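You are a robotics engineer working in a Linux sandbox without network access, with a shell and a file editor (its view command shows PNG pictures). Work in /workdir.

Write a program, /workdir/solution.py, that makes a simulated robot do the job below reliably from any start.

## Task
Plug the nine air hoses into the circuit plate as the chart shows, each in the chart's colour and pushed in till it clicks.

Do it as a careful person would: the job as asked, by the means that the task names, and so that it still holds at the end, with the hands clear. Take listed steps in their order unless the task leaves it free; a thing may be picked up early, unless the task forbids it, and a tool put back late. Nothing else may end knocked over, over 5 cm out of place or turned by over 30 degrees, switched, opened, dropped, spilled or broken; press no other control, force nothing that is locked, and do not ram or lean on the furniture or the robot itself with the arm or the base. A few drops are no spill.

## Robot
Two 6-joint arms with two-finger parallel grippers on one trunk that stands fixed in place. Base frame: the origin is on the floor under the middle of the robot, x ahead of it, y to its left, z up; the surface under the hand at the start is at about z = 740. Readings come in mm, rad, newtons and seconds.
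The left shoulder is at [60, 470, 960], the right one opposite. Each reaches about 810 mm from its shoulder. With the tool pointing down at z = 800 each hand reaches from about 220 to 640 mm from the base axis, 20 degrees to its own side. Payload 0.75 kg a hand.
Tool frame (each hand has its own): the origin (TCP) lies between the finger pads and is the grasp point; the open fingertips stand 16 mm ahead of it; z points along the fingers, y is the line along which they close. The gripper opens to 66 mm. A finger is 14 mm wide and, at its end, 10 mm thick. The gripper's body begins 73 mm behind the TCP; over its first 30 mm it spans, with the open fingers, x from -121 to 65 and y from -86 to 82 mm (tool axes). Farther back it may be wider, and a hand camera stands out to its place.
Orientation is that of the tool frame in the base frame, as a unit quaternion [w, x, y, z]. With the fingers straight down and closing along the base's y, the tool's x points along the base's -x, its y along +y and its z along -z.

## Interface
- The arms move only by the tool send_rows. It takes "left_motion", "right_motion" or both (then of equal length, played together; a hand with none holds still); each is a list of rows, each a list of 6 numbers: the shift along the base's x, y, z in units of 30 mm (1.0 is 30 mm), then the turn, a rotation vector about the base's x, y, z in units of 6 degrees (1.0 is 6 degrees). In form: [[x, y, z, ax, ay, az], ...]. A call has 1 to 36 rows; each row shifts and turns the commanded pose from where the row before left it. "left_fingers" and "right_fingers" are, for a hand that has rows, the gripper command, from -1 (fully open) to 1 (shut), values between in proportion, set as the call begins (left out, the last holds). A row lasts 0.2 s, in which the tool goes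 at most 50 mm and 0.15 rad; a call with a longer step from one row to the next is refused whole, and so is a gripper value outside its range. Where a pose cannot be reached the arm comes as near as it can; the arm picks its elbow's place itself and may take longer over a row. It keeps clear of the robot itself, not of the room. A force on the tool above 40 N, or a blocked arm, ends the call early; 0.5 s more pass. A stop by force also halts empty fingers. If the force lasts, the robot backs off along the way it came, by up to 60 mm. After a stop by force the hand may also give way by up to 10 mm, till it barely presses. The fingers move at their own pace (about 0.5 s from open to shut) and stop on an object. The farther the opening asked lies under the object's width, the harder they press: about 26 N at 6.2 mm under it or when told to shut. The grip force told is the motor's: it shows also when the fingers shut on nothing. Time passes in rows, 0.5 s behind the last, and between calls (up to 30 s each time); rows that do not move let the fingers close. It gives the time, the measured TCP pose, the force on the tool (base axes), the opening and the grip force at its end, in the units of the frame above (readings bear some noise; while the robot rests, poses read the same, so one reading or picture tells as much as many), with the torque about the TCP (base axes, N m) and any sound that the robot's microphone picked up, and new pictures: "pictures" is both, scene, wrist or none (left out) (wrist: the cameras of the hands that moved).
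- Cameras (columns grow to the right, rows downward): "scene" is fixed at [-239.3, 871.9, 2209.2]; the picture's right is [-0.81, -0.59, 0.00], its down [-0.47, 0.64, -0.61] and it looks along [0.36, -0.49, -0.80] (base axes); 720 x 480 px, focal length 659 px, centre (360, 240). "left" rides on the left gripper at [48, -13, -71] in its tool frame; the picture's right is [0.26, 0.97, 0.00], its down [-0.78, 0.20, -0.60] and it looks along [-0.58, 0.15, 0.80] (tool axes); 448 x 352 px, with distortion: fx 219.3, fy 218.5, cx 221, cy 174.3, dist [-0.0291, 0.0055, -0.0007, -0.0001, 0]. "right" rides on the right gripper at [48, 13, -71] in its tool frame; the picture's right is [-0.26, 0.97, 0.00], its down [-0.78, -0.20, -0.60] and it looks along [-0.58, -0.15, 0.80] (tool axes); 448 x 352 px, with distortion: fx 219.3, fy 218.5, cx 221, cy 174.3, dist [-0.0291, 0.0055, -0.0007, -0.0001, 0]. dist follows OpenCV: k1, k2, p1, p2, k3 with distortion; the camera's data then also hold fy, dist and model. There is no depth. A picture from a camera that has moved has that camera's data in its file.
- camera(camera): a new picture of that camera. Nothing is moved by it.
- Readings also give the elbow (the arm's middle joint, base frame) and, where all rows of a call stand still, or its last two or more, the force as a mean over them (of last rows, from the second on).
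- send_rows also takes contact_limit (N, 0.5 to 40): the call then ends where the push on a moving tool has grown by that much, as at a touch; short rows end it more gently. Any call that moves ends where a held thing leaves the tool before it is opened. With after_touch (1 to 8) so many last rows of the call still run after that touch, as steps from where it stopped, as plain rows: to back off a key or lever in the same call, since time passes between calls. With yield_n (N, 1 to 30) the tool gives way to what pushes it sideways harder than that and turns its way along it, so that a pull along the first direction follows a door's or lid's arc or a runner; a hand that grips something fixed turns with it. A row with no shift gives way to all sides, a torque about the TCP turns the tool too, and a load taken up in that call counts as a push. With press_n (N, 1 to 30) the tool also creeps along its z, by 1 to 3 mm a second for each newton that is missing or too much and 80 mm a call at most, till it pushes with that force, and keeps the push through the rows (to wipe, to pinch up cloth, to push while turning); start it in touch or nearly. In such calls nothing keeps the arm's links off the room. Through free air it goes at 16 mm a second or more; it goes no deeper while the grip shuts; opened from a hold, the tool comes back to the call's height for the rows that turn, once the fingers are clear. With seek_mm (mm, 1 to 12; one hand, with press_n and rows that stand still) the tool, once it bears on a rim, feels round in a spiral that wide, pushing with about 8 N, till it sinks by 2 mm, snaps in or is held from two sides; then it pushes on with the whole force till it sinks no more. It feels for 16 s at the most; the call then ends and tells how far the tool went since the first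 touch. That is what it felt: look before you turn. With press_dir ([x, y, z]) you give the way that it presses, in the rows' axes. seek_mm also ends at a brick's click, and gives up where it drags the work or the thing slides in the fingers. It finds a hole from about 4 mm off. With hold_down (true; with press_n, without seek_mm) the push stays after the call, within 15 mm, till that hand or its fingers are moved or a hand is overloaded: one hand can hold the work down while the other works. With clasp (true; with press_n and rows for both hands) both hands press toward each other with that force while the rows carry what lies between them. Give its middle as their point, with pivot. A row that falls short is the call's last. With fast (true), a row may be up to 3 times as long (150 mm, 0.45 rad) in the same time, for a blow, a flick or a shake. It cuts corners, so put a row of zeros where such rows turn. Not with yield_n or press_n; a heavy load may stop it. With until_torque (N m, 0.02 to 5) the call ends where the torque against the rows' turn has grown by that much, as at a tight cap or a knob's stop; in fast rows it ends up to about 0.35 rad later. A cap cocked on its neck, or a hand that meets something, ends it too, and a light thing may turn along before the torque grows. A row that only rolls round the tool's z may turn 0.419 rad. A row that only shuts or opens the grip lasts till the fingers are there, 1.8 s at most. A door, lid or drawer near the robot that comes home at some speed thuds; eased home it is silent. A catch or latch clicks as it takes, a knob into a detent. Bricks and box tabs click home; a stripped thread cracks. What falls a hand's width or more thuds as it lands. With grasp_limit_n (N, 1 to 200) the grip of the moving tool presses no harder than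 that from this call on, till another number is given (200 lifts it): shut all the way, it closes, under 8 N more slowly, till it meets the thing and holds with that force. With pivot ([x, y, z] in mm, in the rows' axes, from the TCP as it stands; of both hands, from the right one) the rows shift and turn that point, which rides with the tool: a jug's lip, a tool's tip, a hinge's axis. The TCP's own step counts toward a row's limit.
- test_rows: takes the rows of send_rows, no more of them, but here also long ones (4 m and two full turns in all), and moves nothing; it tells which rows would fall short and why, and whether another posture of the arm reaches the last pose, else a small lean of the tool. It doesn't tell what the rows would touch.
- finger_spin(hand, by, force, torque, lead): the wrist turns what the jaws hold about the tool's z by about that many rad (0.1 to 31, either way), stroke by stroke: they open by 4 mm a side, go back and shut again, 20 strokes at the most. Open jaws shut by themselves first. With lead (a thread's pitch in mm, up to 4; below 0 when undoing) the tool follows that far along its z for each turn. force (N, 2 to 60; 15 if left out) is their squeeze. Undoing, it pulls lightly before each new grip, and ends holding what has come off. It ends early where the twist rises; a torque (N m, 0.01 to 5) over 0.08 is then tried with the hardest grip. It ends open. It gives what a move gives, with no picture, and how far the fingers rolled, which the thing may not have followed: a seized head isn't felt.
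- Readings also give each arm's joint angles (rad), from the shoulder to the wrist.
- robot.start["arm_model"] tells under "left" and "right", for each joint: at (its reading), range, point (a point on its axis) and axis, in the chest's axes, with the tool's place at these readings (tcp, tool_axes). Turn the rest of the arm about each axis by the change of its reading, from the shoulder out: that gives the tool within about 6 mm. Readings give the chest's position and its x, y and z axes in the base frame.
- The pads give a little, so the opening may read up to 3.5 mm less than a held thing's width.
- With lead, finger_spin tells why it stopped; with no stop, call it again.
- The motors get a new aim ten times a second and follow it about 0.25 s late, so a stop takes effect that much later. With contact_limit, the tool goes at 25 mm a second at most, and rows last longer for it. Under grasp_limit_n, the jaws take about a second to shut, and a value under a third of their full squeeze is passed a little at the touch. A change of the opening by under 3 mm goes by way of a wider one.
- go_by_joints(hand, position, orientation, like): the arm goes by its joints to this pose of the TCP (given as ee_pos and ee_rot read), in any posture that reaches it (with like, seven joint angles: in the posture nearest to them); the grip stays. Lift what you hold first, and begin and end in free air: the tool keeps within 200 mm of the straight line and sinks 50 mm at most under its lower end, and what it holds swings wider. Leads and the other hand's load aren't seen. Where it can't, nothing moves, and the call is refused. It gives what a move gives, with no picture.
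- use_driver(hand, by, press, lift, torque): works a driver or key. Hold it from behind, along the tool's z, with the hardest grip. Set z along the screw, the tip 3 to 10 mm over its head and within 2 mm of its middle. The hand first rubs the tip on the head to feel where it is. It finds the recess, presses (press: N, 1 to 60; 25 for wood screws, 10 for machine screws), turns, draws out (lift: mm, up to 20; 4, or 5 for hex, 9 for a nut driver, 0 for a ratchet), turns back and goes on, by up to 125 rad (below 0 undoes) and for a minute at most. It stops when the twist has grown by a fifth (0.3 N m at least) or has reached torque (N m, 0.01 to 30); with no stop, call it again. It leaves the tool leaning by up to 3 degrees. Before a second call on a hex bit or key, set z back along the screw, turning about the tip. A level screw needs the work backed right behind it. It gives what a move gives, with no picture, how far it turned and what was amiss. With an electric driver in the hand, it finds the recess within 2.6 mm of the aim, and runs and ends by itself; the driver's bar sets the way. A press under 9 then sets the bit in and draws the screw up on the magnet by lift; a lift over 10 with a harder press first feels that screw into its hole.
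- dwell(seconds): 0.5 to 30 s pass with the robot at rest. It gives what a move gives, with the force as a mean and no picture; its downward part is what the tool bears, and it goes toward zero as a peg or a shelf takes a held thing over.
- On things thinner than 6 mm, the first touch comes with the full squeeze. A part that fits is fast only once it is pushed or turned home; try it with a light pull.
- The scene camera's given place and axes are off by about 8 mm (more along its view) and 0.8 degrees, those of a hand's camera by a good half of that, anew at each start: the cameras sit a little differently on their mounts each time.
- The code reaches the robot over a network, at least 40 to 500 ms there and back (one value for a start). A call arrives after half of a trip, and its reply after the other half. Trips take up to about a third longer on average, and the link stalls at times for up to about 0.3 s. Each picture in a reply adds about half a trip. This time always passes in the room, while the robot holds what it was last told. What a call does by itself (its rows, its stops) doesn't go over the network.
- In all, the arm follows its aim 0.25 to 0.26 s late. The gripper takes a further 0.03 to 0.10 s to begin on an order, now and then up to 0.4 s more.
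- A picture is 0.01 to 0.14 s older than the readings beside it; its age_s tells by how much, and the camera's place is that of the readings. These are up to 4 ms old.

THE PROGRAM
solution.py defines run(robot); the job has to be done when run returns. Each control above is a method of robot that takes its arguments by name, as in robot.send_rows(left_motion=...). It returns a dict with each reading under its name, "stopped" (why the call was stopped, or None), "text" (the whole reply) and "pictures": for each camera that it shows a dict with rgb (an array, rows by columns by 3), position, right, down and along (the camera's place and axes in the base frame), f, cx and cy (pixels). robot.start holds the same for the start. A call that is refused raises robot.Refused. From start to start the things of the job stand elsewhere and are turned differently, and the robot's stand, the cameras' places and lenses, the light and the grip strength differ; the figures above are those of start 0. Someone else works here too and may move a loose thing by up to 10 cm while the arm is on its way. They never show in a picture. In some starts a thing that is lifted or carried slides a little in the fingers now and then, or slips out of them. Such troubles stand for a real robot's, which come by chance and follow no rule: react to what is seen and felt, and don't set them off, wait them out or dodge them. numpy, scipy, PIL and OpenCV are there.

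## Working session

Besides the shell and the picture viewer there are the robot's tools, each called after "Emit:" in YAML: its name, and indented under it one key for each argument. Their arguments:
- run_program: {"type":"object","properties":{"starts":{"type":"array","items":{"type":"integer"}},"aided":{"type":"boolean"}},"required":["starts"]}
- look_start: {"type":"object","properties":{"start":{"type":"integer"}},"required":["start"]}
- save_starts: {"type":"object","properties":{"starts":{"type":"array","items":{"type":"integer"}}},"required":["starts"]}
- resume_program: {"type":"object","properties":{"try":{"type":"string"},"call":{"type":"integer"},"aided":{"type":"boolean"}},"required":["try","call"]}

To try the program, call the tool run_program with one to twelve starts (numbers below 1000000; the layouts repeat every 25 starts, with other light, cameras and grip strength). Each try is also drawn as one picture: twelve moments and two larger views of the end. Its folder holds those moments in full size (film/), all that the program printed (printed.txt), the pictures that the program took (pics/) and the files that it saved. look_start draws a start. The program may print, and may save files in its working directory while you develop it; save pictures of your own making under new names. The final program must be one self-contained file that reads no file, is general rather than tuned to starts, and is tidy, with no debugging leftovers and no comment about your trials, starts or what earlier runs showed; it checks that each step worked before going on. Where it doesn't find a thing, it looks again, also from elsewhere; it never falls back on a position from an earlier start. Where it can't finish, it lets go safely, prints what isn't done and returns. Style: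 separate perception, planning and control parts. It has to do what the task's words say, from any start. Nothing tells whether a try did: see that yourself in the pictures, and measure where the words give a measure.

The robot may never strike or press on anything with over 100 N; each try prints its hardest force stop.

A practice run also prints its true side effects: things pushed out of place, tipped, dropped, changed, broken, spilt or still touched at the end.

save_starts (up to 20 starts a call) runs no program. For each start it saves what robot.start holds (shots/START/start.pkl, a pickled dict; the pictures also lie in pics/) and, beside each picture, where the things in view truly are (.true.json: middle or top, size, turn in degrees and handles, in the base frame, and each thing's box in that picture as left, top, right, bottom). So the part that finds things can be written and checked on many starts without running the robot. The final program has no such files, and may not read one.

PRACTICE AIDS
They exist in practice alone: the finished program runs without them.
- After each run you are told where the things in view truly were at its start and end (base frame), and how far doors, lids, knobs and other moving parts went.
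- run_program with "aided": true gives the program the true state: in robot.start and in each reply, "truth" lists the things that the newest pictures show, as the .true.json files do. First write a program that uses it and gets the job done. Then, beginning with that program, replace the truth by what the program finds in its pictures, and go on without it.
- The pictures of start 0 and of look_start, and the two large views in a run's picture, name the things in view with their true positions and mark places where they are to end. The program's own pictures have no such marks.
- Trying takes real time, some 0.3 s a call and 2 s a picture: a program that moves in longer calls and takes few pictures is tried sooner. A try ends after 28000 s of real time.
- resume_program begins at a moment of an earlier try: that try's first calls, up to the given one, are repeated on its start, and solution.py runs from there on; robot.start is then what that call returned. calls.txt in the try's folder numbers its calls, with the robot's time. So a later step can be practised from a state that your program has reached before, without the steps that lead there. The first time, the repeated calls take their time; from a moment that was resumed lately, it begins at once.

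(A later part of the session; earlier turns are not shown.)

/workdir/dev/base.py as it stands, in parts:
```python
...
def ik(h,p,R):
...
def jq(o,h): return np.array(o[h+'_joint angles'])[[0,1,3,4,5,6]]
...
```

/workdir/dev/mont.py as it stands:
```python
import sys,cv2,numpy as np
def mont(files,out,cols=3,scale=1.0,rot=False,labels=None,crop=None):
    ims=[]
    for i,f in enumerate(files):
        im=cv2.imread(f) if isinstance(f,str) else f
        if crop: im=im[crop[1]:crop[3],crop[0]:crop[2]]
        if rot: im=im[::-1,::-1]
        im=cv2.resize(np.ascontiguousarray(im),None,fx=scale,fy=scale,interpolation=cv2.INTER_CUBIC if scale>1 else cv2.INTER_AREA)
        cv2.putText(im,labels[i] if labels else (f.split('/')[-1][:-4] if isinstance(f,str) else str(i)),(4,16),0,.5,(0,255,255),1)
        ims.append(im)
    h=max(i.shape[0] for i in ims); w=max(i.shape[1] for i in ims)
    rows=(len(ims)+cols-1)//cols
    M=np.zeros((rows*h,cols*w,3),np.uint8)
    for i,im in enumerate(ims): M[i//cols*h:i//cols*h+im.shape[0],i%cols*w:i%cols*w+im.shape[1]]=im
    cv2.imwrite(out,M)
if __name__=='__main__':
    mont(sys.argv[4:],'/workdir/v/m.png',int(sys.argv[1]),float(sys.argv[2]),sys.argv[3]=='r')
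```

Emit:
run_program:
  starts: [2,1,8,14,20,0]

```text
start 2: the program ran to its end; ended at 90 s after 38 calls; force stops 0; side effects: none; picture: runs/006_start2/film.png
truly, at the start (base frame, mm): air hose middle [492.0, 298.0, 743.0]; hose plug middle [347.0, 286.0, 747.0], turned -86.0 degrees; hose plug middle [637.0, 310.0, 747.0], turned -85.0 degrees; air hose middle [412.0, 274.0, 750.0]; hose plug middle [275.0, 311.0, 747.0], turned -94.0 degrees; hose plug middle [528.0, 194.0, 750.0], turned -135.0 degrees; air hose middle [423.0, 258.0, 743.0]; hose plug middle [278.0, 256.0, 747.0], turned -89.0 degrees; hose plug middle [568.0, 260.0, 747.0], turned -89.0 degrees; air hose middle [380.0, 217.0, 743.0]; hose plug middle [259.0, 216.0, 747.0], turned -90.0 degrees; hose plug middle [500.0, 215.0, 747.0], turned -90.0 degrees; air hose middle [420.0, 170.0, 743.0]; hose plug middle [300.0, 167.0, 747.0], turned -88.0 degrees; hose plug middle [540.0, 171.0, 747.0], turned -90.0 degrees; air hose middle [533.0, -331.0, 748.0]
truly, at the end (base frame, mm): air hose middle [492.0, 298.0, 743.0]; hose plug middle [347.0, 286.0, 747.0], turned -86.0 degrees; hose plug middle [637.0, 310.0, 747.0], turned -85.0 degrees; air hose middle [412.0, 274.0, 750.0]; hose plug middle [275.0, 311.0, 747.0], turned -94.0 degrees; hose plug middle [528.0, 194.0, 750.0], turned -135.0 degrees; air hose middle [423.0, 258.0, 743.0]; hose plug middle [278.0, 256.0, 747.0], turned -89.0 degrees; hose plug middle [568.0, 260.0, 747.0], turned -89.0 degrees; air hose middle [380.0, 217.0, 743.0]; hose plug middle [259.0, 216.0, 747.0], turned -90.0 degrees; hose plug middle [500.0, 215.0, 747.0], turned -90.0 degrees; air hose middle [420.0,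 170.0, 743.0]; hose plug middle [300.0, 167.0, 747.0], turned -88.0 degrees; hose plug middle [540.0, 171.0, 747.0], turned -90.0 degrees; air hose middle [533.0, -331.0, 748.0]
] err [-0.1 -0.8  0.6] rerr [-0.13  0.73  0.6 ] F [7.8, -4.4, -1.0] w 66.0 
18  left t 42.1 p [347.9 280.9 835.7] err [-2.1  0.9  5.7] rerr [-0.36 -0.44  0.73] F [-7.6, 3.0, 0.3] w 66.0 
19  left t 44.2 p [445.1 298.9 922.3] err [-4.9 -1.1 -7.7] rerr [-0.24  2.17 -0.09] F [0.2, -0.8, -3.6] w 66.0 
20  left t 46.2 p [ 331.   397.5 1003.4] err [ 1.  -2.5  3.4] rerr [-1.03  0.46  0.  ] F [6.4, -1.5, 1.7] w 66.0 
21  right t 49.0 p [ 326.8 -142.3  930.7] err [-3.2 -2.3  0.7] rerr [-0.23  0.34  0.23] F [-4.0, -4.4, 0.9] w 66.1 
22  right t 50.8 p [327.4 -63.1 899.9] err [-2.6 -3.1 -0.1] rerr [0.34 0.06 0.04] F [-4.3, -6.9, -0.8] w 66.1 
23  right t 52.6 p [ 398.4 -102.7  899.3] err [-1.6 -2.7 -0.7] rerr [0.34 0.11 0.23] F [-5.4, -6.6, -0.6] w 66.1 
24  right t 55.1 p [379.7 -41.8 872.9] err [-0.3 -1.8  2.9] rerr [ 0.82  0.66 -0.17] F [1.2, 0.7, 2.6] w 66.1 
25  right t 57.0 p [298.2  -2.7 879.4] err [-1.8 -2.7 -0.6] rerr [-0.    0.92  0.  ] F [-1.4, -0.7, 1.4] w 66.1 
26  right t 59.6 p [318.9  16.1 857.1] err [ -1.1  -3.9 -12.9] rerr [-1.25  0.61  0.52] F [3.5, 9.5, -2.2] w 66.1 
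27  right t 61.9 p [356.8  15.7 836.3] err [ -3.2  -4.3 -13.7] rerr [-1.11  1.22  0.34] F [4.4, 8.7, -2.1] w 66.1 
28  right t 64.7 p [378.9  -4.2 837.7] err [ -1.1  -4.2 -12.3] rerr [-1.01  0.75  0.45] F [3.4, 7.0, -4.2] w 66.1 
29  right t 66.4 p [329.2 -43.  842.1] err [-0.8 -3.  -7.9] rerr [-0.81  0.41  0.61] F [3.1, 6.1, -4.0] w 66.1 
30  right t 68.3 p [ 319.9 -101.7  844.7] err [-0.1 -1.7 -5.3] rerr [-1.22 -0.03  0.86] F [3.2, 6.6, -5.1] w 66.1 
31  right t 71.3 p [297.1 -43.4 918. ] err [ -2.9  -3.4 -12. ] rerr [-1.05  0.96  0.23] F [0.7, 1.5, -4.1] w 66.1 
32  right t 74.7 p [397.9 -99.2 854.6] err [-2.1  0.8  4.6] rerr [0.04 0.88 0.98] F [0.8, 0.3, 3.4] w 66.1 
33  right t 76.3 p [326.7 -81.9 843.3] err [-3.3 -1.9 -6.7] rerr [-0.64  1.71  0.66] F [4.6, 5.2, -3.1] w 66.1 
34  right t 79.6 p [ 347.1 -165.3  890.8] err [-2.9 -5.3 -9.2] rerr [-1.05  2.67 -0.32] F [1.1, 0.6, -4.8] w 66.1 
35  right t 83.4 p [ 346.8 -161.6  901.2] err [-3.2 -1.6  1.2] rerr [ 0.25 -0.29  0.06] F [-6.8, -5.6, -0.2] w 66.1 
36  right t 85.4 p [ 347.8 -318.4  898.4] err [-2.2  1.6 -1.6] rerr [ 0.28  1.09 -0.4 ] F [7.3, 3.7, -1.6] w 66.1 
37  right t 87.3 p [ 345.2 -320.3  834. ] err [-4.8 -0.3  4. ] rerr [ 0.39 -0.08 -0.62] F [-5.7, -1.5, 0.9] w 66.1 
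38  right t 89.3 p [ 444.3 -339.7  921.6] err [-5.7  0.3 -8.4] rerr [ 0.33  1.93 -0.14] F [1.2, 0.2, -2.9] w 66.1 
1797837483.9393659 103.1273546218872

start 1: the program ran to its end; ended at 105 s after 38 calls; force stops 0; side effects: none; picture: runs/006_start1/film.png
truly, at the start (base frame, mm): air hose middle [479.0, 370.0, 743.0]; hose plug middle [339.0, 410.0, 747.0], turned -106.0 degrees; hose plug middle [618.0, 329.0, 747.0], turned -106.0 degrees; air hose middle [520.0, 197.0, 743.0]; hose plug middle [375.0, 193.0, 747.0], turned -88.0 degrees; hose plug middle [665.0, 201.0, 747.0], turned -88.0 degrees; air hose middle [461.0, 281.0, 743.0]; hose plug middle [316.0, 273.0, 747.0], turned -87.0 degrees; hose plug middle [607.0, 289.0, 747.0], turned -87.0 degrees; air hose middle [429.0, 245.0, 743.0]; hose plug middle [309.0, 242.0, 747.0], turned -89.0 degrees; hose plug middle [549.0, 248.0, 747.0], turned -89.0 degrees; air hose middle [348.0, 234.0, 745.0]; hose plug middle [235.0, 210.0, 747.0], turned -92.0 degrees; hose plug middle [443.0, 304.0, 748.0], turned -42.0 degrees; air hose middle [364.0, -321.0, 743.0]
truly, at the end (base frame, mm): air hose middle [479.0, 370.0, 743.0]; hose plug middle [339.0, 410.0, 747.0], turned -106.0 degrees; hose plug middle [618.0, 329.0, 747.0], turned -106.0 degrees; air hose middle [520.0, 197.0, 743.0]; hose plug middle [375.0, 193.0, 747.0], turned -88.0 degrees; hose plug middle [665.0, 201.0, 747.0], turned -88.0 degrees; air hose middle [461.0, 281.0, 743.0]; hose plug middle [607.0, 289.0, 747.0], turned -87.0 degrees; air hose middle [429.0, 245.0, 743.0]; hose plug middle [549.0, 248.0, 747.0], turned -89.0 degrees; air hose middle [348.0, 234.0, 745.0]; hose plug middle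 [443.0, 304.0, 748.0], turned -42.0 degrees; air hose middle [364.0, -321.0, 743.0]; hose plug middle [244.0, -313.0, 747.0], turned -94.0 degrees; hose plug middle [484.0, -330.0, 747.0], turned -94.0 degrees; air hose middle [357.0, -363.0, 743.0]
-1.9] rerr [-0.01  0.87  0.58] F [6.7, -2.9, -1.4] w 66.2 
18  left t 49.4 p [346.8 282.9 834.6] err [-3.2  2.9  4.6] rerr [-0.28 -0.08  0.58] F [-6.3, 2.5, 1.6] w 66.2 
19  left t 51.8 p [445.3 300.5 922. ] err [-4.7  0.5 -8. ] rerr [ 0.11  1.93 -0.01] F [2.0, -0.9, -2.6] w 66.2 
20  left t 54.3 p [ 330.4  399.8 1002.3] err [ 0.4 -0.2  2.3] rerr [-0.57  1.03 -0.11] F [5.7, -1.9, 2.1] w 66.2 
21  right t 57.3 p [ 326.4 -143.3  930.8] err [-3.6 -3.3  0.8] rerr [-0.23  0.46  0.23] F [-4.7, -5.4, -1.1] w 65.8 
22  right t 59.5 p [328.  -63.3 899.7] err [-2.  -3.3 -0.3] rerr [ 0.23  0.04 -0.42] F [-6.0, -7.1, -0.8] w 65.8 
23  right t 61.7 p [ 398.9 -102.7  899.7] err [-1.1 -2.7 -0.3] rerr [0.23 0.11 0.11] F [-6.9, -7.4, -0.7] w 65.8 
24  right t 64.5 p [378.8 -41.7 872.2] err [-1.2 -1.7  2.2] rerr [ 0.33  0.71 -0.46] F [-0.8, -1.3, 3.0] w 65.8 
25  right t 66.7 p [298.4  -2.9 878.9] err [-1.6 -2.9 -1.1] rerr [-0.1   0.87 -0.25] F [-3.7, -9.2, -0.4] w 65.8 
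26  right t 69.8 p [319.1  15.5 856.2] err [ -0.9  -4.5 -13.8] rerr [-1.31  0.73  0.15] F [3.6, 8.4, -2.6] w 65.8 
27  right t 72.5 p [357.6  15.4 836.1] err [ -2.4  -4.6 -13.9] rerr [-1.07  1.43 -0.14] F [4.8, 8.9, -2.5] w 65.8 
28  right t 75.6 p [379.8  -4.5 838.4] err [ -0.2  -4.5 -11.6] rerr [-0.94  0.65  0.33] F [3.5, 8.2, -3.7] w 65.8 
29  right t 77.6 p [328.8 -43.  842.3] err [-1.2 -3.  -7.7] rerr [-0.7   0.42  0.65] F [3.4, 6.5, -4.1] w 65.8 
30  right t 79.8 p [ 319.1 -102.5  844.3] err [-0.9 -2.5 -5.7] rerr [-0.82  0.08  0.78] F [2.9, 5.7, -4.1] w 65.8 
31  right t 83.2 p [297.1 -43.6 917.3] err [ -2.9  -3.6 -12.7] rerr [-1.12  1.2  -0.  ] F [-0.3, -0.2, -3.3] w 65.8 
32  right t 87.1 p [ 399.1 -100.   854.4] err [-0.9  0.   4.4] rerr [0.26 0.99 0.68] F [1.5, 0.6, 3.3] w 65.8 
33  right t 89.1 p [328.9 -81.7 843. ] err [-1.1 -1.7 -7. ] rerr [-0.83  1.74  0.58] F [5.7, 5.2, -3.7] w 65.8 
34  right t 92.7 p [ 346.9 -164.7  890.4] err [-3.1 -4.7 -9.6] rerr [-0.73  2.51 -0.16] F [-0.6, -1.1, -5.2] w 65.8 
35  right t 97.0 p [ 347.7 -162.3  901. ] err [-2.3 -2.3  1. ] rerr [ 0.11  0.07 -0.02] F [-6.8, -5.4, 0.2] w 65.8 
36  right t 99.5 p [ 348.3 -320.1  899. ] err [-1.7 -0.1 -1. ] rerr [ 0.13  0.98 -0.6 ] F [8.4, 2.8, -2.3] w 65.8 
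37  right t 101.6 p [ 345.5 -320.6  833.2] err [-4.5 -0.6  3.2] rerr [-0.11  0.07 -0.33] F [-7.0, -1.3, 1.0] w 65.8 
38  right t 104.1 p [ 444.9 -339.6  922.6] err [-5.1  0.4 -7.4] rerr [-0.01  2.05 -0.11] F [-0.6, 0.7, -3.5] w 65.8 
1797837503.8806965 111.74073553085327

start 8: the program ran to its end; ended at 81 s after 38 calls; force stops 0; side effects: none; picture: runs/006_start8/film.png
truly, at the start (base frame, mm): air hose middle [547.0, 321.0, 743.0]; hose plug middle [402.0, 328.0, 747.0], turned -93.0 degrees; hose plug middle [692.0, 313.0, 747.0], turned -93.0 degrees; air hose middle [501.0, 274.0, 743.0]; hose plug middle [356.0, 290.0, 747.0], turned -96.0 degrees; hose plug middle [645.0, 258.0, 747.0], turned -96.0 degrees; air hose middle [490.0, 232.0, 743.0]; hose plug middle [346.0, 246.0, 747.0], turned -96.0 degrees; hose plug middle [635.0, 218.0, 747.0], turned -96.0 degrees; air hose middle [464.0, 198.0, 743.0]; hose plug middle [344.0, 212.0, 747.0], turned -97.0 degrees; hose plug middle [583.0, 184.0, 747.0], turned -97.0 degrees; air hose middle [460.0, 145.0, 743.0]; hose plug middle [340.0, 153.0, 747.0], turned -94.0 degrees; hose plug middle [580.0, 137.0, 747.0], turned -94.0 degrees; air hose middle [452.0, -356.0, 743.0]
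truly, at the end (base frame, mm): air hose middle [547.0, 321.0, 743.0]; hose plug middle [402.0, 328.0, 747.0], turned -93.0 degrees; hose plug middle [692.0, 313.0, 747.0], turned -93.0 degrees; air hose middle [501.0, 274.0, 743.0]; hose plug middle [356.0, 290.0, 747.0], turned -96.0 degrees; hose plug middle [645.0, 258.0, 747.0], turned -96.0 degrees; air hose middle [490.0, 232.0, 743.0]; hose plug middle [346.0, 246.0, 747.0], turned -96.0 degrees; hose plug middle [635.0, 218.0, 747.0], turned -96.0 degrees; air hose middle [464.0, 198.0, 743.0]; hose plug middle [344.0, 212.0, 747.0], turned -97.0 degrees; hose plug middle [583.0, 184.0, 747.0], turned -97.0 degrees; air hose middle [460.0, 145.0, 743.0]; hose plug middle [340.0, 153.0, 747.0], turned -94.0 degrees; air hose middle [452.0, -356.0, 743.0]; hose plug middle [332.0, -353.0, 747.0], turned -92.0 degrees
2.4  1.1  1.7] rerr [-0.15  0.98  0.49] F [7.3, -4.1, -0.3] w 65.9 
18  left t 38.3 p [346.6 282.9 836.2] err [-3.4  2.9  6.2] rerr [-0.18 -0.3   0.55] F [-7.1, 2.2, 0.7] w 65.9 
19  left t 40.1 p [445.3 301.4 922.1] err [-4.7  1.4 -7.9] rerr [-0.1   2.06  0.12] F [2.6, -1.8, -3.0] w 65.9 
20  left t 41.9 p [ 329.2  399.5 1001.6] err [-0.8 -0.5  1.6] rerr [-1.03  0.92  0.  ] F [5.5, -1.2, 1.7] w 65.9 
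21  right t 44.5 p [ 325.3 -140.6  930.7] err [-4.7 -0.6  0.7] rerr [-0.46  0.    0.23] F [-4.2, -5.9, -0.4] w 65.7 
22  right t 46.2 p [326.9 -63.  899.5] err [-3.1 -3.  -0.5] rerr [-0.19 -0.27  0.04] F [-4.4, -7.8, -1.0] w 65.7 
23  right t 47.8 p [ 398.5 -103.1  900.2] err [-1.5 -3.1  0.2] rerr [-0.11 -0.34  0.  ] F [-6.5, -6.5, -1.1] w 65.7 
24  right t 50.0 p [379.5 -41.8 872. ] err [-0.5 -1.8  2. ] rerr [ 0.38  0.23 -0.23] F [0.4, 0.2, 2.7] w 65.7 
25  right t 51.6 p [298.9  -3.8 879.2] err [-1.1 -3.8 -0.8] rerr [ 0.18  0.37 -0.16] F [-4.6, -8.3, 0.2] w 65.7 
26  right t 54.1 p [319.7  15.3 856.8] err [ -0.3  -4.7 -13.2] rerr [-1.42  0.23 -0.  ] F [3.1, 9.7, -1.9] w 65.7 
27  right t 56.1 p [358.6  14.7 835.9] err [ -1.4  -5.3 -14.1] rerr [-0.95  0.97 -0.27] F [4.4, 9.3, -2.5] w 65.7 
28  right t 58.7 p [378.8  -2.4 840.4] err [-1.2 -2.4 -9.6] rerr [-0.83  0.15  0.34] F [3.6, 6.5, -2.2] w 65.7 
29  right t 60.1 p [328.2 -43.2 842.1] err [-1.8 -3.2 -7.9] rerr [-0.76 -0.11  0.71] F [4.0, 6.4, -4.2] w 65.7 
30  right t 61.8 p [ 319.3 -102.4  844. ] err [-0.7 -2.4 -6. ] rerr [-1.24 -0.43  0.6 ] F [2.4, 6.4, -3.9] w 65.7 
31  right t 64.6 p [297.  -43.8 916.4] err [ -3.   -3.8 -13.6] rerr [-1.42  0.66  0.15] F [-0.9, 0.8, -4.9] w 65.7 
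32  right t 67.8 p [399.1 -99.8 854.8] err [-0.9  0.2  4.8] rerr [0.75 0.43 0.28] F [1.3, 0.2, 2.8] w 65.7 
33  right t 69.2 p [328.5 -83.1 843.3] err [-1.5 -3.1 -6.7] rerr [-0.22  1.31  0.2 ] F [4.9, 5.1, -5.3] w 65.7 
34  right t 72.3 p [ 346.6 -165.1  890.6] err [-3.4 -5.1 -9.4] rerr [-0.41  2.19 -0.16] F [-0.3, -1.0, -4.7] w 65.7 
35  right t 75.9 p [ 347.3 -162.3  901.1] err [-2.7 -2.3  1.1] rerr [-0.34 -0.29  0.07] F [-4.4, -4.2, -0.3] w 65.7 
36  right t 77.8 p [ 350.2 -318.7  898. ] err [ 0.2  1.3 -2. ] rerr [-0.04  0.51 -0.23] F [6.5, 2.8, -1.2] w 65.7 
37  right t 79.4 p [ 348.  -322.4  831.7] err [-2.  -2.4  1.7] rerr [-0.18 -0.55 -0.18] F [-5.9, -2.0, 1.6] w 65.7 
38  right t 81.2 p [ 443.8 -339.6  921.5] err [-6.2  0.4 -8.5] rerr [-0.23  1.48  0.02] F [1.4, -0.4, -3.6] w 65.7 
1797837505.6965704 95.11494398117065

start 14: the program ran to its end; ended at 85 s after 38 calls; force stops 0; side effects: none; picture: runs/006_start14/film.png
truly, at the start (base frame, mm): air hose middle [542.0, 347.0, 743.0]; hose plug middle [397.0, 333.0, 747.0], turned -85.0 degrees; hose plug middle [686.0, 360.0, 747.0], turned -85.0 degrees; air hose middle [430.0, 325.0, 743.0]; hose plug middle [285.0, 318.0, 747.0], turned -87.0 degrees; hose plug middle [575.0, 331.0, 747.0], turned -87.0 degrees; air hose middle [550.0, 234.0, 743.0]; hose plug middle [407.0, 254.0, 747.0], turned -98.0 degrees; hose plug middle [694.0, 213.0, 747.0], turned -99.0 degrees; air hose middle [490.0, 214.0, 743.0]; hose plug middle [370.0, 221.0, 747.0], turned -92.0 degrees; hose plug middle [609.0, 203.0, 747.0], turned -97.0 degrees; air hose middle [461.0, 179.0, 743.0]; hose plug middle [341.0, 175.0, 747.0], turned -88.0 degrees; hose plug middle [581.0, 183.0, 747.0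], turned -88.0 degrees; air hose middle [515.0, -356.0, 743.0]
truly, at the end (base frame, mm): air hose middle [542.0, 347.0, 743.0]; hose plug middle [397.0, 333.0, 747.0], turned -85.0 degrees; hose plug middle [686.0, 360.0, 747.0], turned -85.0 degrees; air hose middle [430.0, 325.0, 743.0]; hose plug middle [285.0, 318.0, 747.0], turned -87.0 degrees; hose plug middle [575.0, 331.0, 747.0], turned -87.0 degrees; air hose middle [550.0, 234.0, 743.0]; hose plug middle [407.0, 254.0, 747.0], turned -98.0 degrees; hose plug middle [694.0, 213.0, 747.0], turned -99.0 degrees; air hose middle [490.0, 214.0, 743.0]; hose plug middle [370.0, 221.0, 747.0], turned -92.0 degrees; hose plug middle [609.0, 203.0, 747.0], turned -97.0 degrees; air hose middle [461.0, 179.0, 743.0]; hose plug middle [341.0, 175.0, 747.0], turned -88.0 degrees; hose plug middle [581.0, 183.0, 747.0], turned -88.0 degrees; air hose middle [515.0, -356.0, 743.0]
err [-0.3 -0.1 -2.8] rerr [-0.01  0.85  0.58] F [7.2, -4.9, 0.1] w 65.7 
18  left t 39.8 p [347.4 282.6 835.1] err [-2.6  2.6  5.1] rerr [-0.14 -0.3   0.65] F [-6.2, 3.1, 0.9] w 65.7 
19  left t 41.8 p [445.5 298.3 921.8] err [-4.5 -1.7 -8.2] rerr [-0.09  1.93  0.24] F [1.9, 0.2, -3.3] w 65.7 
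20  left t 43.6 p [ 331.1  397.2 1003.2] err [ 1.1 -2.8  3.2] rerr [-0.8   0.46  0.  ] F [6.0, -2.4, 1.1] w 65.7 
21  right t 46.3 p [ 326.  -141.8  932.7] err [-4.  -1.8  2.7] rerr [-0.23  0.34  0.11] F [-4.3, -5.0, -0.5] w 65.9 
22  right t 48.0 p [330.2 -62.1 899.3] err [ 0.2 -2.1 -0.7] rerr [-0.04  0.23 -0.08] F [-5.8, -6.9, -0.6] w 65.9 
23  right t 49.7 p [ 399.9 -102.6  898.8] err [-0.1 -2.6 -1.2] rerr [0.11 0.11 0.34] F [-6.3, -7.4, -1.1] w 65.9 
24  right t 52.1 p [380.7 -40.  872.1] err [0.7 0.  2.1] rerr [ 0.64  0.46 -0.09] F [1.6, 2.1, 3.4] w 65.9 
25  right t 53.8 p [299.8  -3.2 878.6] err [-0.2 -3.2 -1.4] rerr [ 0.05  0.82 -0.16] F [-5.0, -9.0, -1.3] w 65.9 
26  right t 56.3 p [318.2  16.7 856.7] err [ -1.8  -3.3 -13.3] rerr [-1.46  0.71  0.35] F [4.6, 10.6, -2.4] w 65.9 
27  right t 58.5 p [358.7  15.7 835.3] err [ -1.3  -4.3 -14.7] rerr [-1.05  1.04 -0.06] F [6.0, 8.4, -2.5] w 65.9 
28  right t 61.2 p [380.4  -5.  838. ] err [  0.4  -5.  -12. ] rerr [-0.96  0.54  0.43] F [3.3, 8.1, -3.6] w 65.9 
29  right t 62.7 p [329.2 -45.5 840.1] err [-0.8 -5.5 -9.9] rerr [-0.84  0.29  0.45] F [2.3, 7.1, -4.2] w 65.9 
30  right t 64.4 p [ 319.6 -103.4  844.5] err [-0.4 -3.4 -5.5] rerr [-0.69  0.18  0.46] F [3.2, 5.5, -4.5] w 65.9 
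31  right t 67.3 p [295.4 -43.3 918.3] err [ -4.6  -3.3 -11.7] rerr [-1.32  0.94  0.36] F [-0.6, -0.1, -3.7] w 65.9 
32  right t 70.7 p [397.8 -99.6 854.2] err [-2.2  0.4  4.2] rerr [0.21 0.6  0.78] F [1.6, 0.9, 3.1] w 65.9 
33  right t 72.2 p [326.9 -80.7 842.5] err [-3.1 -0.7 -7.5] rerr [-0.9   1.66  0.55] F [6.1, 4.7, -3.6] w 65.9 
34  right t 75.3 p [ 344.7 -164.8  890. ] err [ -5.3  -4.8 -10. ] rerr [-0.89  2.67  0.  ] F [0.5, 0.1, -3.9] w 65.9 
35  right t 79.1 p [ 346.5 -161.3  901.5] err [-3.5 -1.3  1.5] rerr [0.16 0.07 0.2 ] F [-5.9, -6.0, 0.1] w 65.9 
36  right t 81.0 p [ 350.  -319.2  897.6] err [ 0.   0.8 -2.4] rerr [ 0.05  0.87 -0.36] F [6.5, 3.4, -1.4] w 65.9 
37  right t 82.7 p [ 345.8 -321.   832. ] err [-4.2 -1.   2. ] rerr [ 0.18 -0.19 -0.55] F [-6.8, -1.5, 0.3] w 65.9 
38  right t 84.6 p [ 445.6 -338.1  925.5] err [-4.4  1.9 -4.5] rerr [ 0.22  2.06 -0.13] F [0.5, 0.0, -3.5] w 65.9 
1797837483.9510176 99.35553669929504

start 20: the program ran to its end; ended at 95 s after 38 calls; force stops 0; side effects: none; picture: runs/006_start20/film.png
truly, at the start (base frame, mm): air hose middle [580.0, 256.0, 744.0]; hose plug middle [456.0, 324.0, 747.0], turned -129.0 degrees; hose plug middle [720.0, 222.0, 747.0], turned -99.0 degrees; air hose middle [484.0, 272.0, 745.0]; hose plug middle [355.0, 321.0, 747.0], turned -101.0 degrees; hose plug middle [544.0, 163.0, 750.0], turned 179.0 degrees; air hose middle [423.0, 260.0, 746.0]; hose plug middle [282.0, 237.0, 747.0], turned -87.0 degrees; hose plug middle [550.0, 325.0, 748.0], turned -49.0 degrees; air hose middle [495.0, 157.0, 743.0]; hose plug middle [376.0, 149.0, 747.0], turned -94.0 degrees; hose plug middle [613.0, 165.0, 747.0], turned -94.0 degrees; air hose middle [424.0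, 155.0, 744.0]; hose plug middle [310.0, 193.0, 747.0], turned -111.0 degrees; hose plug middle [537.0, 115.0, 747.0], turned -108.0 degrees; air hose middle [422.0, -393.0, 743.0]
truly, at the end (base frame, mm): air hose middle [580.0, 256.0, 744.0]; hose plug middle [456.0, 324.0, 747.0], turned -129.0 degrees; hose plug middle [720.0, 222.0, 747.0], turned -99.0 degrees; air hose middle [484.0, 272.0, 745.0]; hose plug middle [355.0, 321.0, 747.0], turned -101.0 degrees; hose plug middle [544.0, 163.0, 750.0], turned 179.0 degrees; air hose middle [423.0, 260.0, 746.0]; hose plug middle [282.0, 237.0, 747.0], turned -87.0 degrees; hose plug middle [550.0, 325.0, 748.0], turned -49.0 degrees; air hose middle [495.0, 157.0, 743.0]; hose plug middle [376.0, 149.0, 747.0], turned -94.0 degrees; hose plug middle [613.0, 165.0, 747.0], turned -94.0 degrees; air hose middle [424.0, 155.0, 744.0]; hose plug middle [310.0, 193.0, 747.0], turned -111.0 degrees; hose plug middle [537.0, 115.0, 747.0], turned -108.0 degrees; air hose middle [422.0, -393.0, 743.0]
 0.9] rerr [-0.13  0.98  0.6 ] F [7.5, -3.4, -2.2] w 65.9 
18  left t 44.1 p [347.5 281.9 835.8] err [-2.5  1.9  5.8] rerr [-0.1  -0.19  0.76] F [-6.8, 2.5, 1.0] w 65.9 
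19  left t 46.4 p [444.7 299.1 920.8] err [-5.3 -0.9 -9.2] rerr [-0.46  2.06  0.04] F [2.1, -0.3, -3.6] w 65.9 
20  left t 48.5 p [ 330.8  394.5 1005.9] err [ 0.8 -5.5  5.9] rerr [-0.8   0.46  0.  ] F [6.0, -1.3, 1.1] w 65.9 
21  right t 51.4 p [ 326.7 -142.   932.1] err [-3.3 -2.   2.1] rerr [-0.46  0.34  0.23] F [-3.9, -4.6, -0.6] w 66.1 
22  right t 53.4 p [327.3 -64.4 898.9] err [-2.7 -4.4 -1.1] rerr [ 0.15 -0.21 -0.08] F [-4.6, -7.2, -0.8] w 66.1 
23  right t 55.4 p [ 400.9 -104.9  899.1] err [ 0.9 -4.9 -0.9] rerr [-0.23 -0.34  0.23] F [-5.5, -6.9, -1.1] w 66.1 
24  right t 58.0 p [379.9 -41.4 870.9] err [-0.1 -1.4  0.9] rerr [ 0.37  0.22 -0.12] F [-0.7, -0.2, 2.3] w 66.1 
25  right t 60.0 p [299.8  -1.3 876.5] err [-0.2 -1.3 -3.5] rerr [0.03 0.41 0.1 ] F [-4.4, -9.1, -1.4] w 66.1 
26  right t 62.8 p [319.6  16.8 853.4] err [ -0.4  -3.2 -16.6] rerr [-1.39  0.72  0.02] F [4.3, 9.9, -1.8] w 66.1 
27  right t 65.4 p [358.2  16.1 833.6] err [ -1.8  -3.9 -16.4] rerr [-1.09  0.87 -0.05] F [3.9, 7.5, -2.9] w 66.1 
28  right t 68.4 p [379.6  -4.7 835.3] err [ -0.4  -4.7 -14.7] rerr [-1.31  0.62  0.03] F [3.4, 7.3, -4.0] w 66.1 
29  right t 70.2 p [328.3 -42.2 838.3] err [ -1.7  -2.2 -11.7] rerr [-0.93  0.23  0.67] F [3.2, 6.2, -4.3] w 66.1 
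30  right t 72.2 p [ 318.5 -102.7  840.7] err [-1.5 -2.7 -9.3] rerr [-1.29 -0.18  0.71] F [2.3, 5.8, -4.8] w 66.1 
31  right t 75.4 p [296.8 -44.  915. ] err [ -3.2  -4.  -15. ] rerr [-1.17  0.88  0.37] F [0.5, 1.5, -4.1] w 66.1 
32  right t 79.1 p [ 399.5 -100.2  853. ] err [-0.5 -0.2  3. ] rerr [0.5  0.57 0.6 ] F [0.4, -0.5, 3.0] w 66.1 
33  right t 80.9 p [327.2 -82.1 841.3] err [-2.8 -2.1 -8.7] rerr [-0.67  1.45  0.45] F [4.7, 4.0, -4.3] w 66.1 
34  right t 84.3 p [ 345.1 -164.8  889.5] err [ -4.9  -4.8 -10.5] rerr [-0.89  2.03  0.  ] F [1.2, 0.3, -4.3] w 66.1 
35  right t 88.3 p [ 347.6 -161.7  899.2] err [-2.4 -1.7 -0.8] rerr [-0.2  -0.4   0.16] F [-6.2, -3.6, 1.5] w 66.1 
36  right t 90.5 p [ 350.2 -320.2  898.1] err [ 0.2 -0.2 -1.9] rerr [-0.17  0.62 -0.32] F [7.1, 3.1, -1.3] w 66.1 
37  right t 92.5 p [ 349.2 -319.9  830.3] err [-0.8  0.1  0.3] rerr [-0.   -0.19 -0.36] F [-5.6, -1.1, 1.2] w 66.1 
38  right t 94.7 p [ 444.4 -339.9  921.2] err [-5.6  0.1 -8.8] rerr [-0.11  1.71  0.01] F [0.7, 0.8, -4.1] w 66.1 
1797837486.4161365 104.70579957962036

start 0: the program ran to its end; ended at 81 s after 38 calls; force stops 0; side effects: none; picture: runs/006_start0/film.png
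truly, at the start (base frame, mm): air hose middle [443.0, 358.0, 743.0]; hose plug middle [298.0, 351.0, 747.0], turned -87.0 degrees; hose plug middle [588.0, 365.0, 747.0], turned -87.0 degrees; air hose middle [397.0, 312.0, 743.0]; hose plug middle [252.0, 307.0, 747.0], turned -88.0 degrees; hose plug middle [542.0, 316.0, 747.0], turned -88.0 degrees; air hose middle [457.0, 256.0, 743.0]; hose plug middle [315.0, 284.0, 747.0], turned -101.0 degrees; hose plug middle [600.0, 228.0, 747.0], turned -101.0 degrees; air hose middle [395.0, 214.0, 743.0]; hose plug middle [275.0, 211.0, 747.0], turned -89.0 degrees; hose plug middle [515.0, 217.0, 747.0], turned -89.0 degrees; air hose middle [395.0, 175.0, 743.0]; hose plug middle [274.0, 176.0, 747.0], turned -90.0 degrees; hose plug middle [515.0, 175.0, 747.0], turned -90.0 degrees; air hose middle [363.0, -332.0, 743.0]
truly, at the end (base frame, mm): air hose middle [443.0, 358.0, 743.0]; hose plug middle [298.0, 351.0, 747.0], turned -87.0 degrees; hose plug middle [588.0, 365.0, 747.0], turned -87.0 degrees; air hose middle [397.0, 312.0, 743.0]; hose plug middle [542.0, 316.0, 747.0], turned -88.0 degrees; air hose middle [457.0, 256.0, 743.0]; hose plug middle [315.0, 284.0, 747.0], turned -101.0 degrees; hose plug middle [600.0, 228.0, 747.0], turned -101.0 degrees; air hose middle [395.0, 214.0, 743.0]; air hose middle [395.0, 175.0, 743.0]; hose plug middle [274.0, 176.0, 747.0], turned -90.0 degrees; hose plug middle [515.0, 175.0, 747.0], turned -90.0 degrees; air hose middle [363.0, -332.0, 743.0]; hose plug middle [243.0, -336.0, 747.0], turned -88.0 degrees; hose plug middle [483.0, -328.0, 747.0], turned -88.0 degrees; air hose middle [357.0, -386.0, 743.0]
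0.   1.4] rerr [-0.24  0.85  0.62] F [6.7, -3.2, -0.4] w 66.0 
18  left t 37.8 p [347.7 280.3 835.2] err [-2.3  0.3  5.2] rerr [-0.28 -0.3   0.58] F [-6.5, 2.7, 1.7] w 66.0 
19  left t 39.7 p [446.6 298.4 924.1] err [-3.4 -1.6 -5.9] rerr [-0.22  1.71  0.13] F [0.9, -0.5, -3.6] w 66.0 
20  left t 41.5 p [ 331.9  398.  1005.2] err [ 1.9 -2.   5.2] rerr [-1.03  0.69 -0.23] F [5.7, -1.4, 1.9] w 66.0 
21  right t 44.1 p [ 326.  -144.5  930.8] err [-4.  -4.5  0.8] rerr [-0.46 -0.11  0.46] F [-5.2, -5.2, 0.0] w 66.2 
22  right t 45.7 p [328.4 -64.2 898.8] err [-1.6 -4.2 -1.2] rerr [-0.09 -0.13 -0.19] F [-5.4, -7.5, -1.1] w 66.2 
23  right t 47.4 p [ 397.2 -102.9  899.1] err [-2.8 -2.9 -0.9] rerr [-0.34 -0.23  0.11] F [-5.6, -7.1, -0.4] w 66.2 
24  right t 49.6 p [380.1 -40.8 873.4] err [ 0.1 -0.8  3.4] rerr [ 0.54 -0.21  0.01] F [0.5, 0.5, 1.6] w 66.2 
25  right t 51.3 p [298.6  -4.3 878.4] err [-1.4 -4.3 -1.6] rerr [ 0.28  0.43 -0.1 ] F [-4.8, -8.2, -0.5] w 66.2 
26  right t 53.7 p [318.1  16.4 856.4] err [ -1.9  -3.6 -13.6] rerr [-1.32  0.03  0.23] F [3.6, 10.1, -2.1] w 66.2 
27  right t 55.7 p [357.6  16.4 836.5] err [ -2.4  -3.6 -13.5] rerr [-0.79  0.76 -0.03] F [4.8, 8.3, -3.3] w 66.2 
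28  right t 58.4 p [379.9  -3.2 838.8] err [ -0.1  -3.2 -11.2] rerr [-1.07  0.04  0.07] F [2.9, 6.9, -3.7] w 66.2 
29  right t 59.9 p [328.7 -42.2 840. ] err [ -1.3  -2.2 -10. ] rerr [-1.08 -0.16  0.32] F [2.6, 6.9, -4.6] w 66.2 
30  right t 61.6 p [ 319.9 -102.6  844.8] err [-0.1 -2.6 -5.2] rerr [-1.24 -0.28  0.6 ] F [2.0, 6.2, -4.1] w 66.2 
31  right t 64.4 p [296.5 -44.3 917.4] err [ -3.5  -4.3 -12.6] rerr [-1.04  0.71  0.1 ] F [0.4, 3.9, -2.5] w 66.2 
32  right t 67.6 p [ 398.6 -101.4  854.2] err [-1.4 -1.4  4.2] rerr [0.56 0.28 0.65] F [1.3, 0.9, 2.4] w 66.2 
33  right t 69.1 p [326.3 -81.3 842.2] err [-3.7 -1.3 -7.8] rerr [-0.45  1.53  0.3 ] F [6.3, 4.0, -4.1] w 66.2 
34  right t 72.1 p [ 347.2 -163.3  891.2] err [-2.8 -3.3 -8.8] rerr [-0.57  2.19 -0.16] F [0.0, 1.1, -3.9] w 66.2 
35  right t 75.8 p [ 346.9 -162.5  900.9] err [-3.1 -2.5  0.9] rerr [-0.11 -0.51  0.02] F [-6.2, -5.1, 0.2] w 66.2 
36  right t 77.6 p [ 348.9 -321.2  897.2] err [-1.1 -1.2 -2.8] rerr [-0.15  0.62 -0.21] F [8.1, 2.6, -1.2] w 66.2 
37  right t 79.2 p [ 345.8 -321.8  833.7] err [-4.2 -1.8  3.7] rerr [ 0.07 -0.3  -0.15] F [-6.2, -2.1, 1.1] w 66.2 
38  right t 81.1 p [ 443.3 -341.4  921.3] err [-6.7 -1.4 -8.7] rerr [-0.23  1.82  0.02] F [0.1, 0.0, -3.3] w 66.2 
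1797837484.8445127 98.37129378318787
```

```bash
cd /workdir; python3 dev/mont.py 4 1 r $(ls runs/006_start8/pics/*left.png | sed -n '3,14p') $(ls runs/006_start8/pics/*right.png | sed -n '3p;7p;9p;11p'); python3 - <<'EOF'
exec(open('dev/base.py').read())
for s in (8,20):
  L=pickle.load(open(f'runs/006_start{s}/log.pkl','rb'))
  for h,rng in(('left',range(2,20)),):
    for i in rng:
        o=L[i]; qc=ik(h,*o['cmd'][h])[0]; qp=ik(h,*L[i-1]['cmd'][h])[0]; q=jq(o,h)
        print(i,np.round((q-qc)*1000),np.round(qc-qp,2))
EOF
```

```text
2 [ -3. -19.  18.   3.  -3.  -3.] [-0.12  0.02  0.49 -0.   -0.53 -0.12]
3 [ -2. -21.  34.   5. -16.  -0.] [ 0.09  0.27 -0.35  0.    0.08 -0.26]
4 [ -5. -20.  31.   5. -12.  -7.] [-0.15  0.03 -0.06  0.    0.03  0.2 ]
5 [ -8. -15.  20.  22.  -5. -11.] [ 0.11  0.04  0.04 -0.04 -0.25 -0.67]
6 [ -4. -12.  24.  14.  -2.  -4.] [ 0.15  0.12 -0.28  0.04  0.32 -0.13]
7 [ -3.   8.  34.   9. -19. -10.] [ 0.09 -0.11  0.31 -0.39 -0.45  0.96]
8 [ -5.  18.  12.  31.  -3. -30.] [-0.13 -0.04  0.17  0.21 -0.38 -0.7 ]
9 [ -7.  12.  20.  -4. -20.  -3.] [ 0.09 -0.01  0.18 -0.94 -0.04  1.25]
10 [ -4.   7.  15.  -1. -21. -10.] [ 0.09 -0.12  0.23 -0.11  0.09  0.27]
11 [ -3.   6.  20. -20. -18.   6.] [ 0.02 -0.05  0.06  0.19  0.23  0.13]
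12 [ -3.  16.  15.  21.  -2. -18.] [-0.16 -0.11 -0.3   0.93  0.01 -1.68]
13 [ -7. -10.  -1. -24.  33.  23.] [-0.44  0.1   0.31  1.31 -0.35 -2.07]
14 [ -9.  20.  -4. -26.  25.  23.] [ 0.1  -0.04  0.11  0.16  0.05 -0.23]
15 [-13.  22.   2.  23.  20. -18.] [ 0.09 -0.06 -0.36 -1.36  0.57  1.29]
16 [  0. -20.  27.  -2. -10.   0.] [-0.13  0.22 -0.3   0.29  0.41  1.41]
17 [-6. -3.  0. 11. 14.  1.] [-0.26 -0.34  0.55 -0.13 -0.22 -0.28]
18 [ -5. -29.  27.   3.  -3.   2.] [-0.06  0.32 -0.15  0.1   0.13 -0.1 ]
19 [-6. 13.  9. 15. 11. -9.] [-0.05 -0.21 -0.17 -0.2  -0.08  0.03]
2 [ -6.   7.   9.   2.   0. -10.] [-0.01 -0.08  0.43  0.   -0.36 -0.  ]
3 [ -4. -23.  40.   5. -18.   3.] [ 0.09  0.27 -0.35  0.    0.08 -0.26]
4 [ -9. -18.  30.   5.  -9. -11.] [-0.15  0.03 -0.06  0.    0.03  0.2 ]
5 [-11. -14.   2.  22.   9. -18.] [ 0.11  0.04  0.04 -0.04 -0.25 -0.67]
6 [ 0. -9.  7. 14.  8. -2.] [ 0.15  0.12 -0.28  0.04  0.32 -0.13]
7 [ -7.  13.  20.  14. -14. -17.] [ 0.09 -0.11  0.31 -0.39 -0.45  0.96]
8 [ -4.  21.  10.  34.  -7. -34.] [-0.13 -0.04  0.17  0.21 -0.38 -0.7 ]
9 [ -7.  13.   8.   2. -15.  -9.] [ 0.09 -0.01  0.18 -0.94 -0.04  1.25]
10 [ -7.  10.  11.  -6. -18.  -3.] [ 0.09 -0.12  0.23 -0.11  0.09  0.27]
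11 [ -1.   6.  15. -14. -11.   1.] [ 0.02 -0.05  0.06  0.19  0.23  0.13]
12 [ -8.  14.  18.  21.  -7. -25.] [-0.16 -0.11 -0.3   0.93  0.01 -1.68]
13 [ -9. -10.  -4. -29.  38.  29.] [-0.44  0.1   0.31  1.31 -0.35 -2.07]
14 [  0.  13.   3. -21.  23.  25.] [ 0.1  -0.04  0.11  0.16  0.05 -0.23]
15 [ -6.  24.  -1.  23.  27. -13.] [ 0.09 -0.06 -0.36 -1.36  0.57  1.29]
16 [  0. -20.  25.   0.  -8.   0.] [-0.13  0.22 -0.3   0.29  0.41  1.41]
17 [-10.   3.  -5.   9.  14.  -3.] [-0.26 -0.34  0.55 -0.13 -0.22 -0.28]
18 [ -5. -24.  20.   4.  -1.   4.] [-0.06  0.32 -0.15  0.1   0.13 -0.1 ]
19 [-2. 17. 11. 19.  5. -7.] [-0.05 -0.21 -0.17 -0.2  -0.08  0.03]
```

View /workdir/v/m.png

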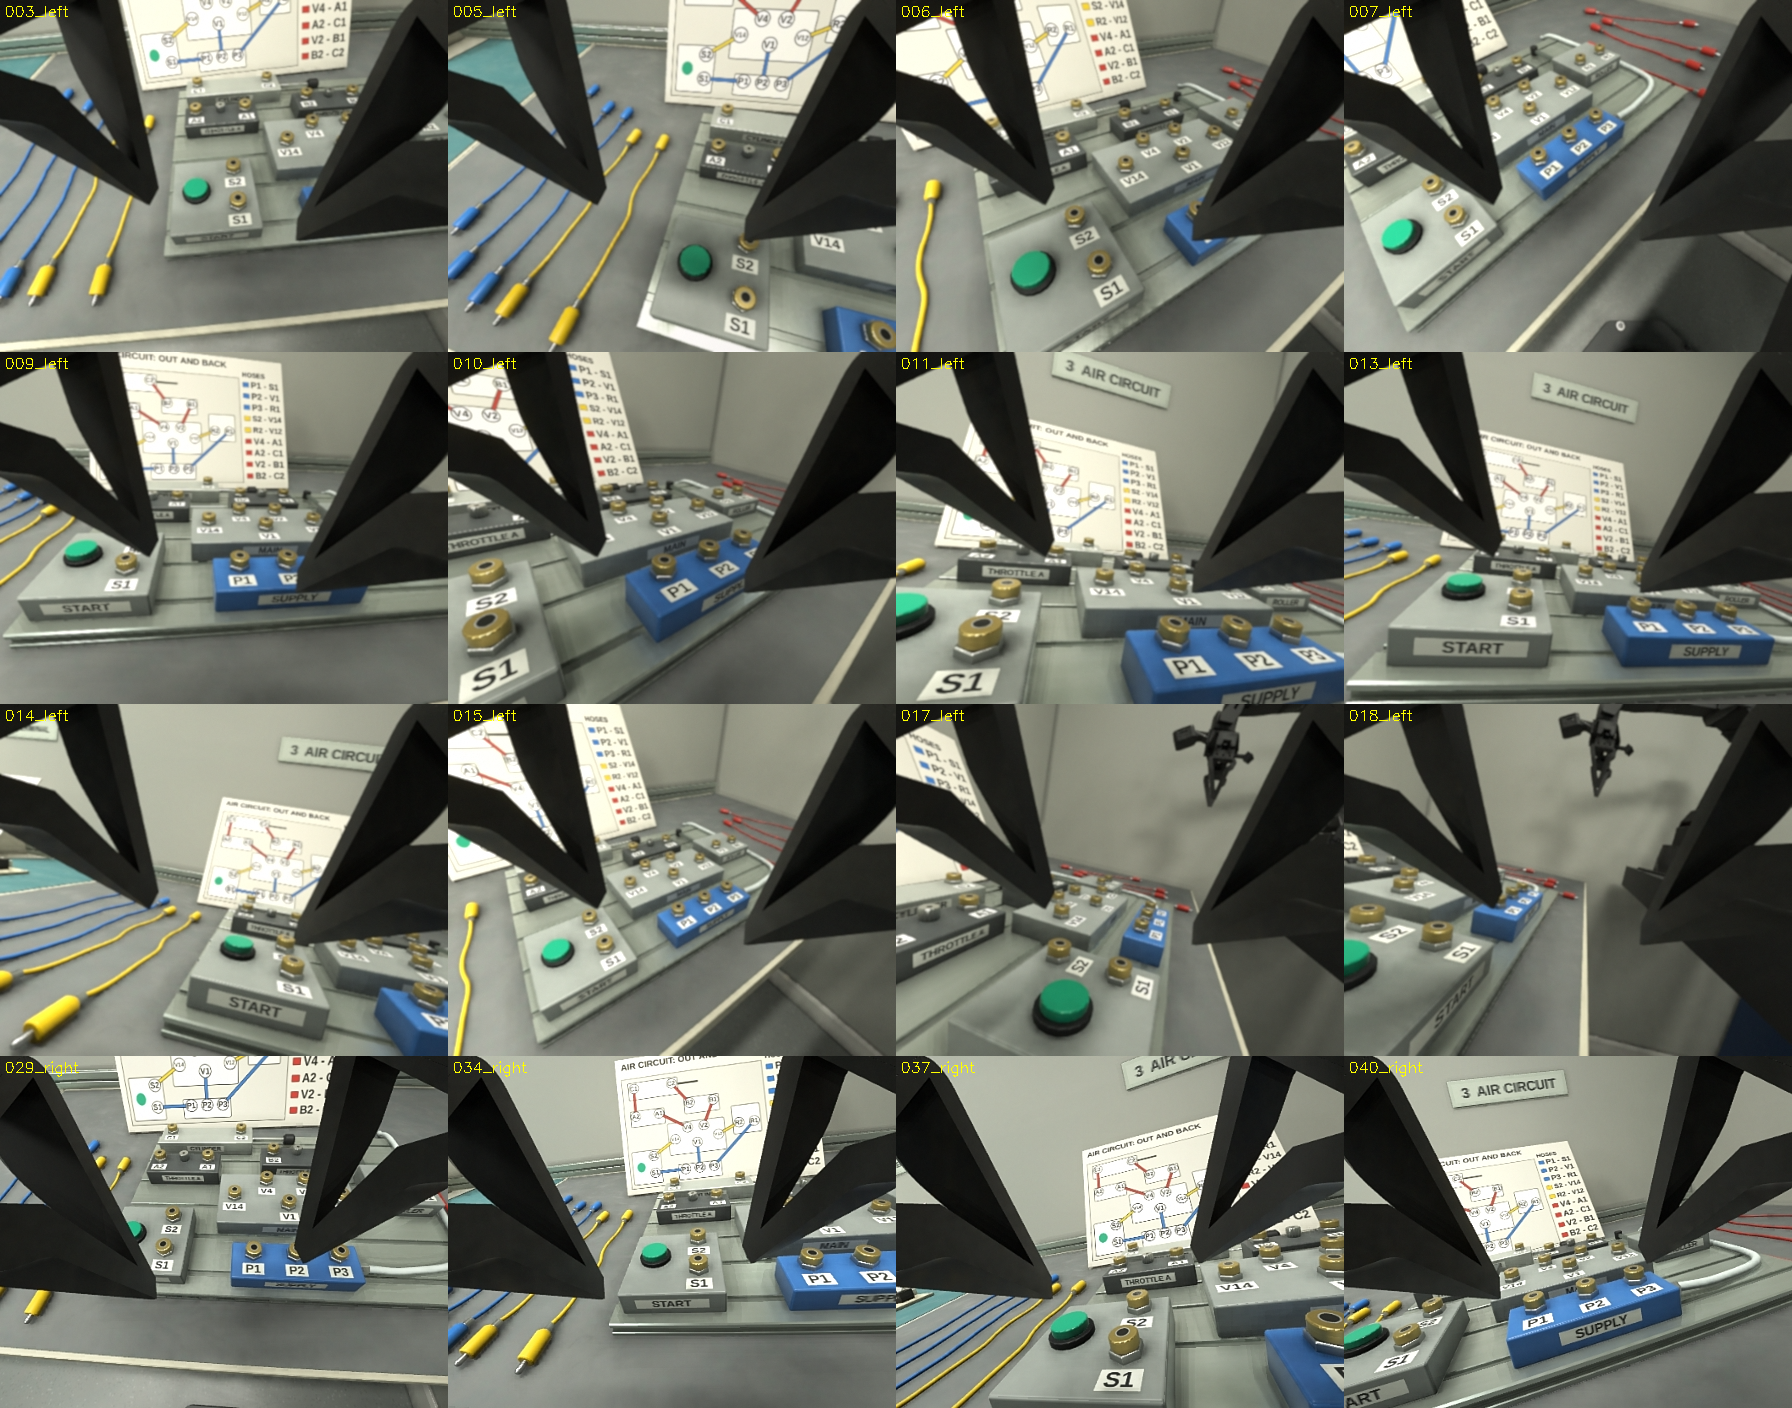

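```bash
cd /workdir; python3 - <<'EOF'
import sys; sys.path.insert(0,'dev')
from mont import *
def cr(f,x,y,r=35): 
    im=cv2.imread(f)[::-1,::-1]; im=cv2.copyMakeBorder(im,r,r,r,r,0); return im[y:y+2*r,x:x+2*r]
P='runs/006_start8/pics/'
mont([cr(P+'011_left.png',84,283),cr(P+'011_left.png',278,281),cr(P+'037_right.png',230,288),cr(P+'037_right.png',425,270),cr(P+'005_left.png',296,298),cr('runs/003_start0/pics/009_left.png',383,247),cr('runs/003_start0/pics/009_left.png',248,277),cr('runs/003_start0/pics/009_left.png',328,126),
cr('runs/005_start2/pics/032_left.png',60,280,35),cr('runs/005_start2/pics/032_left.png',40,315,35),cr('runs/005_start2/pics/035_left.png',214,222,35),cr('runs/005_start2/pics/040_left.png',218,218,35)],'v/m.png',4,5.5)
EOF
```

```text
(no output)
```

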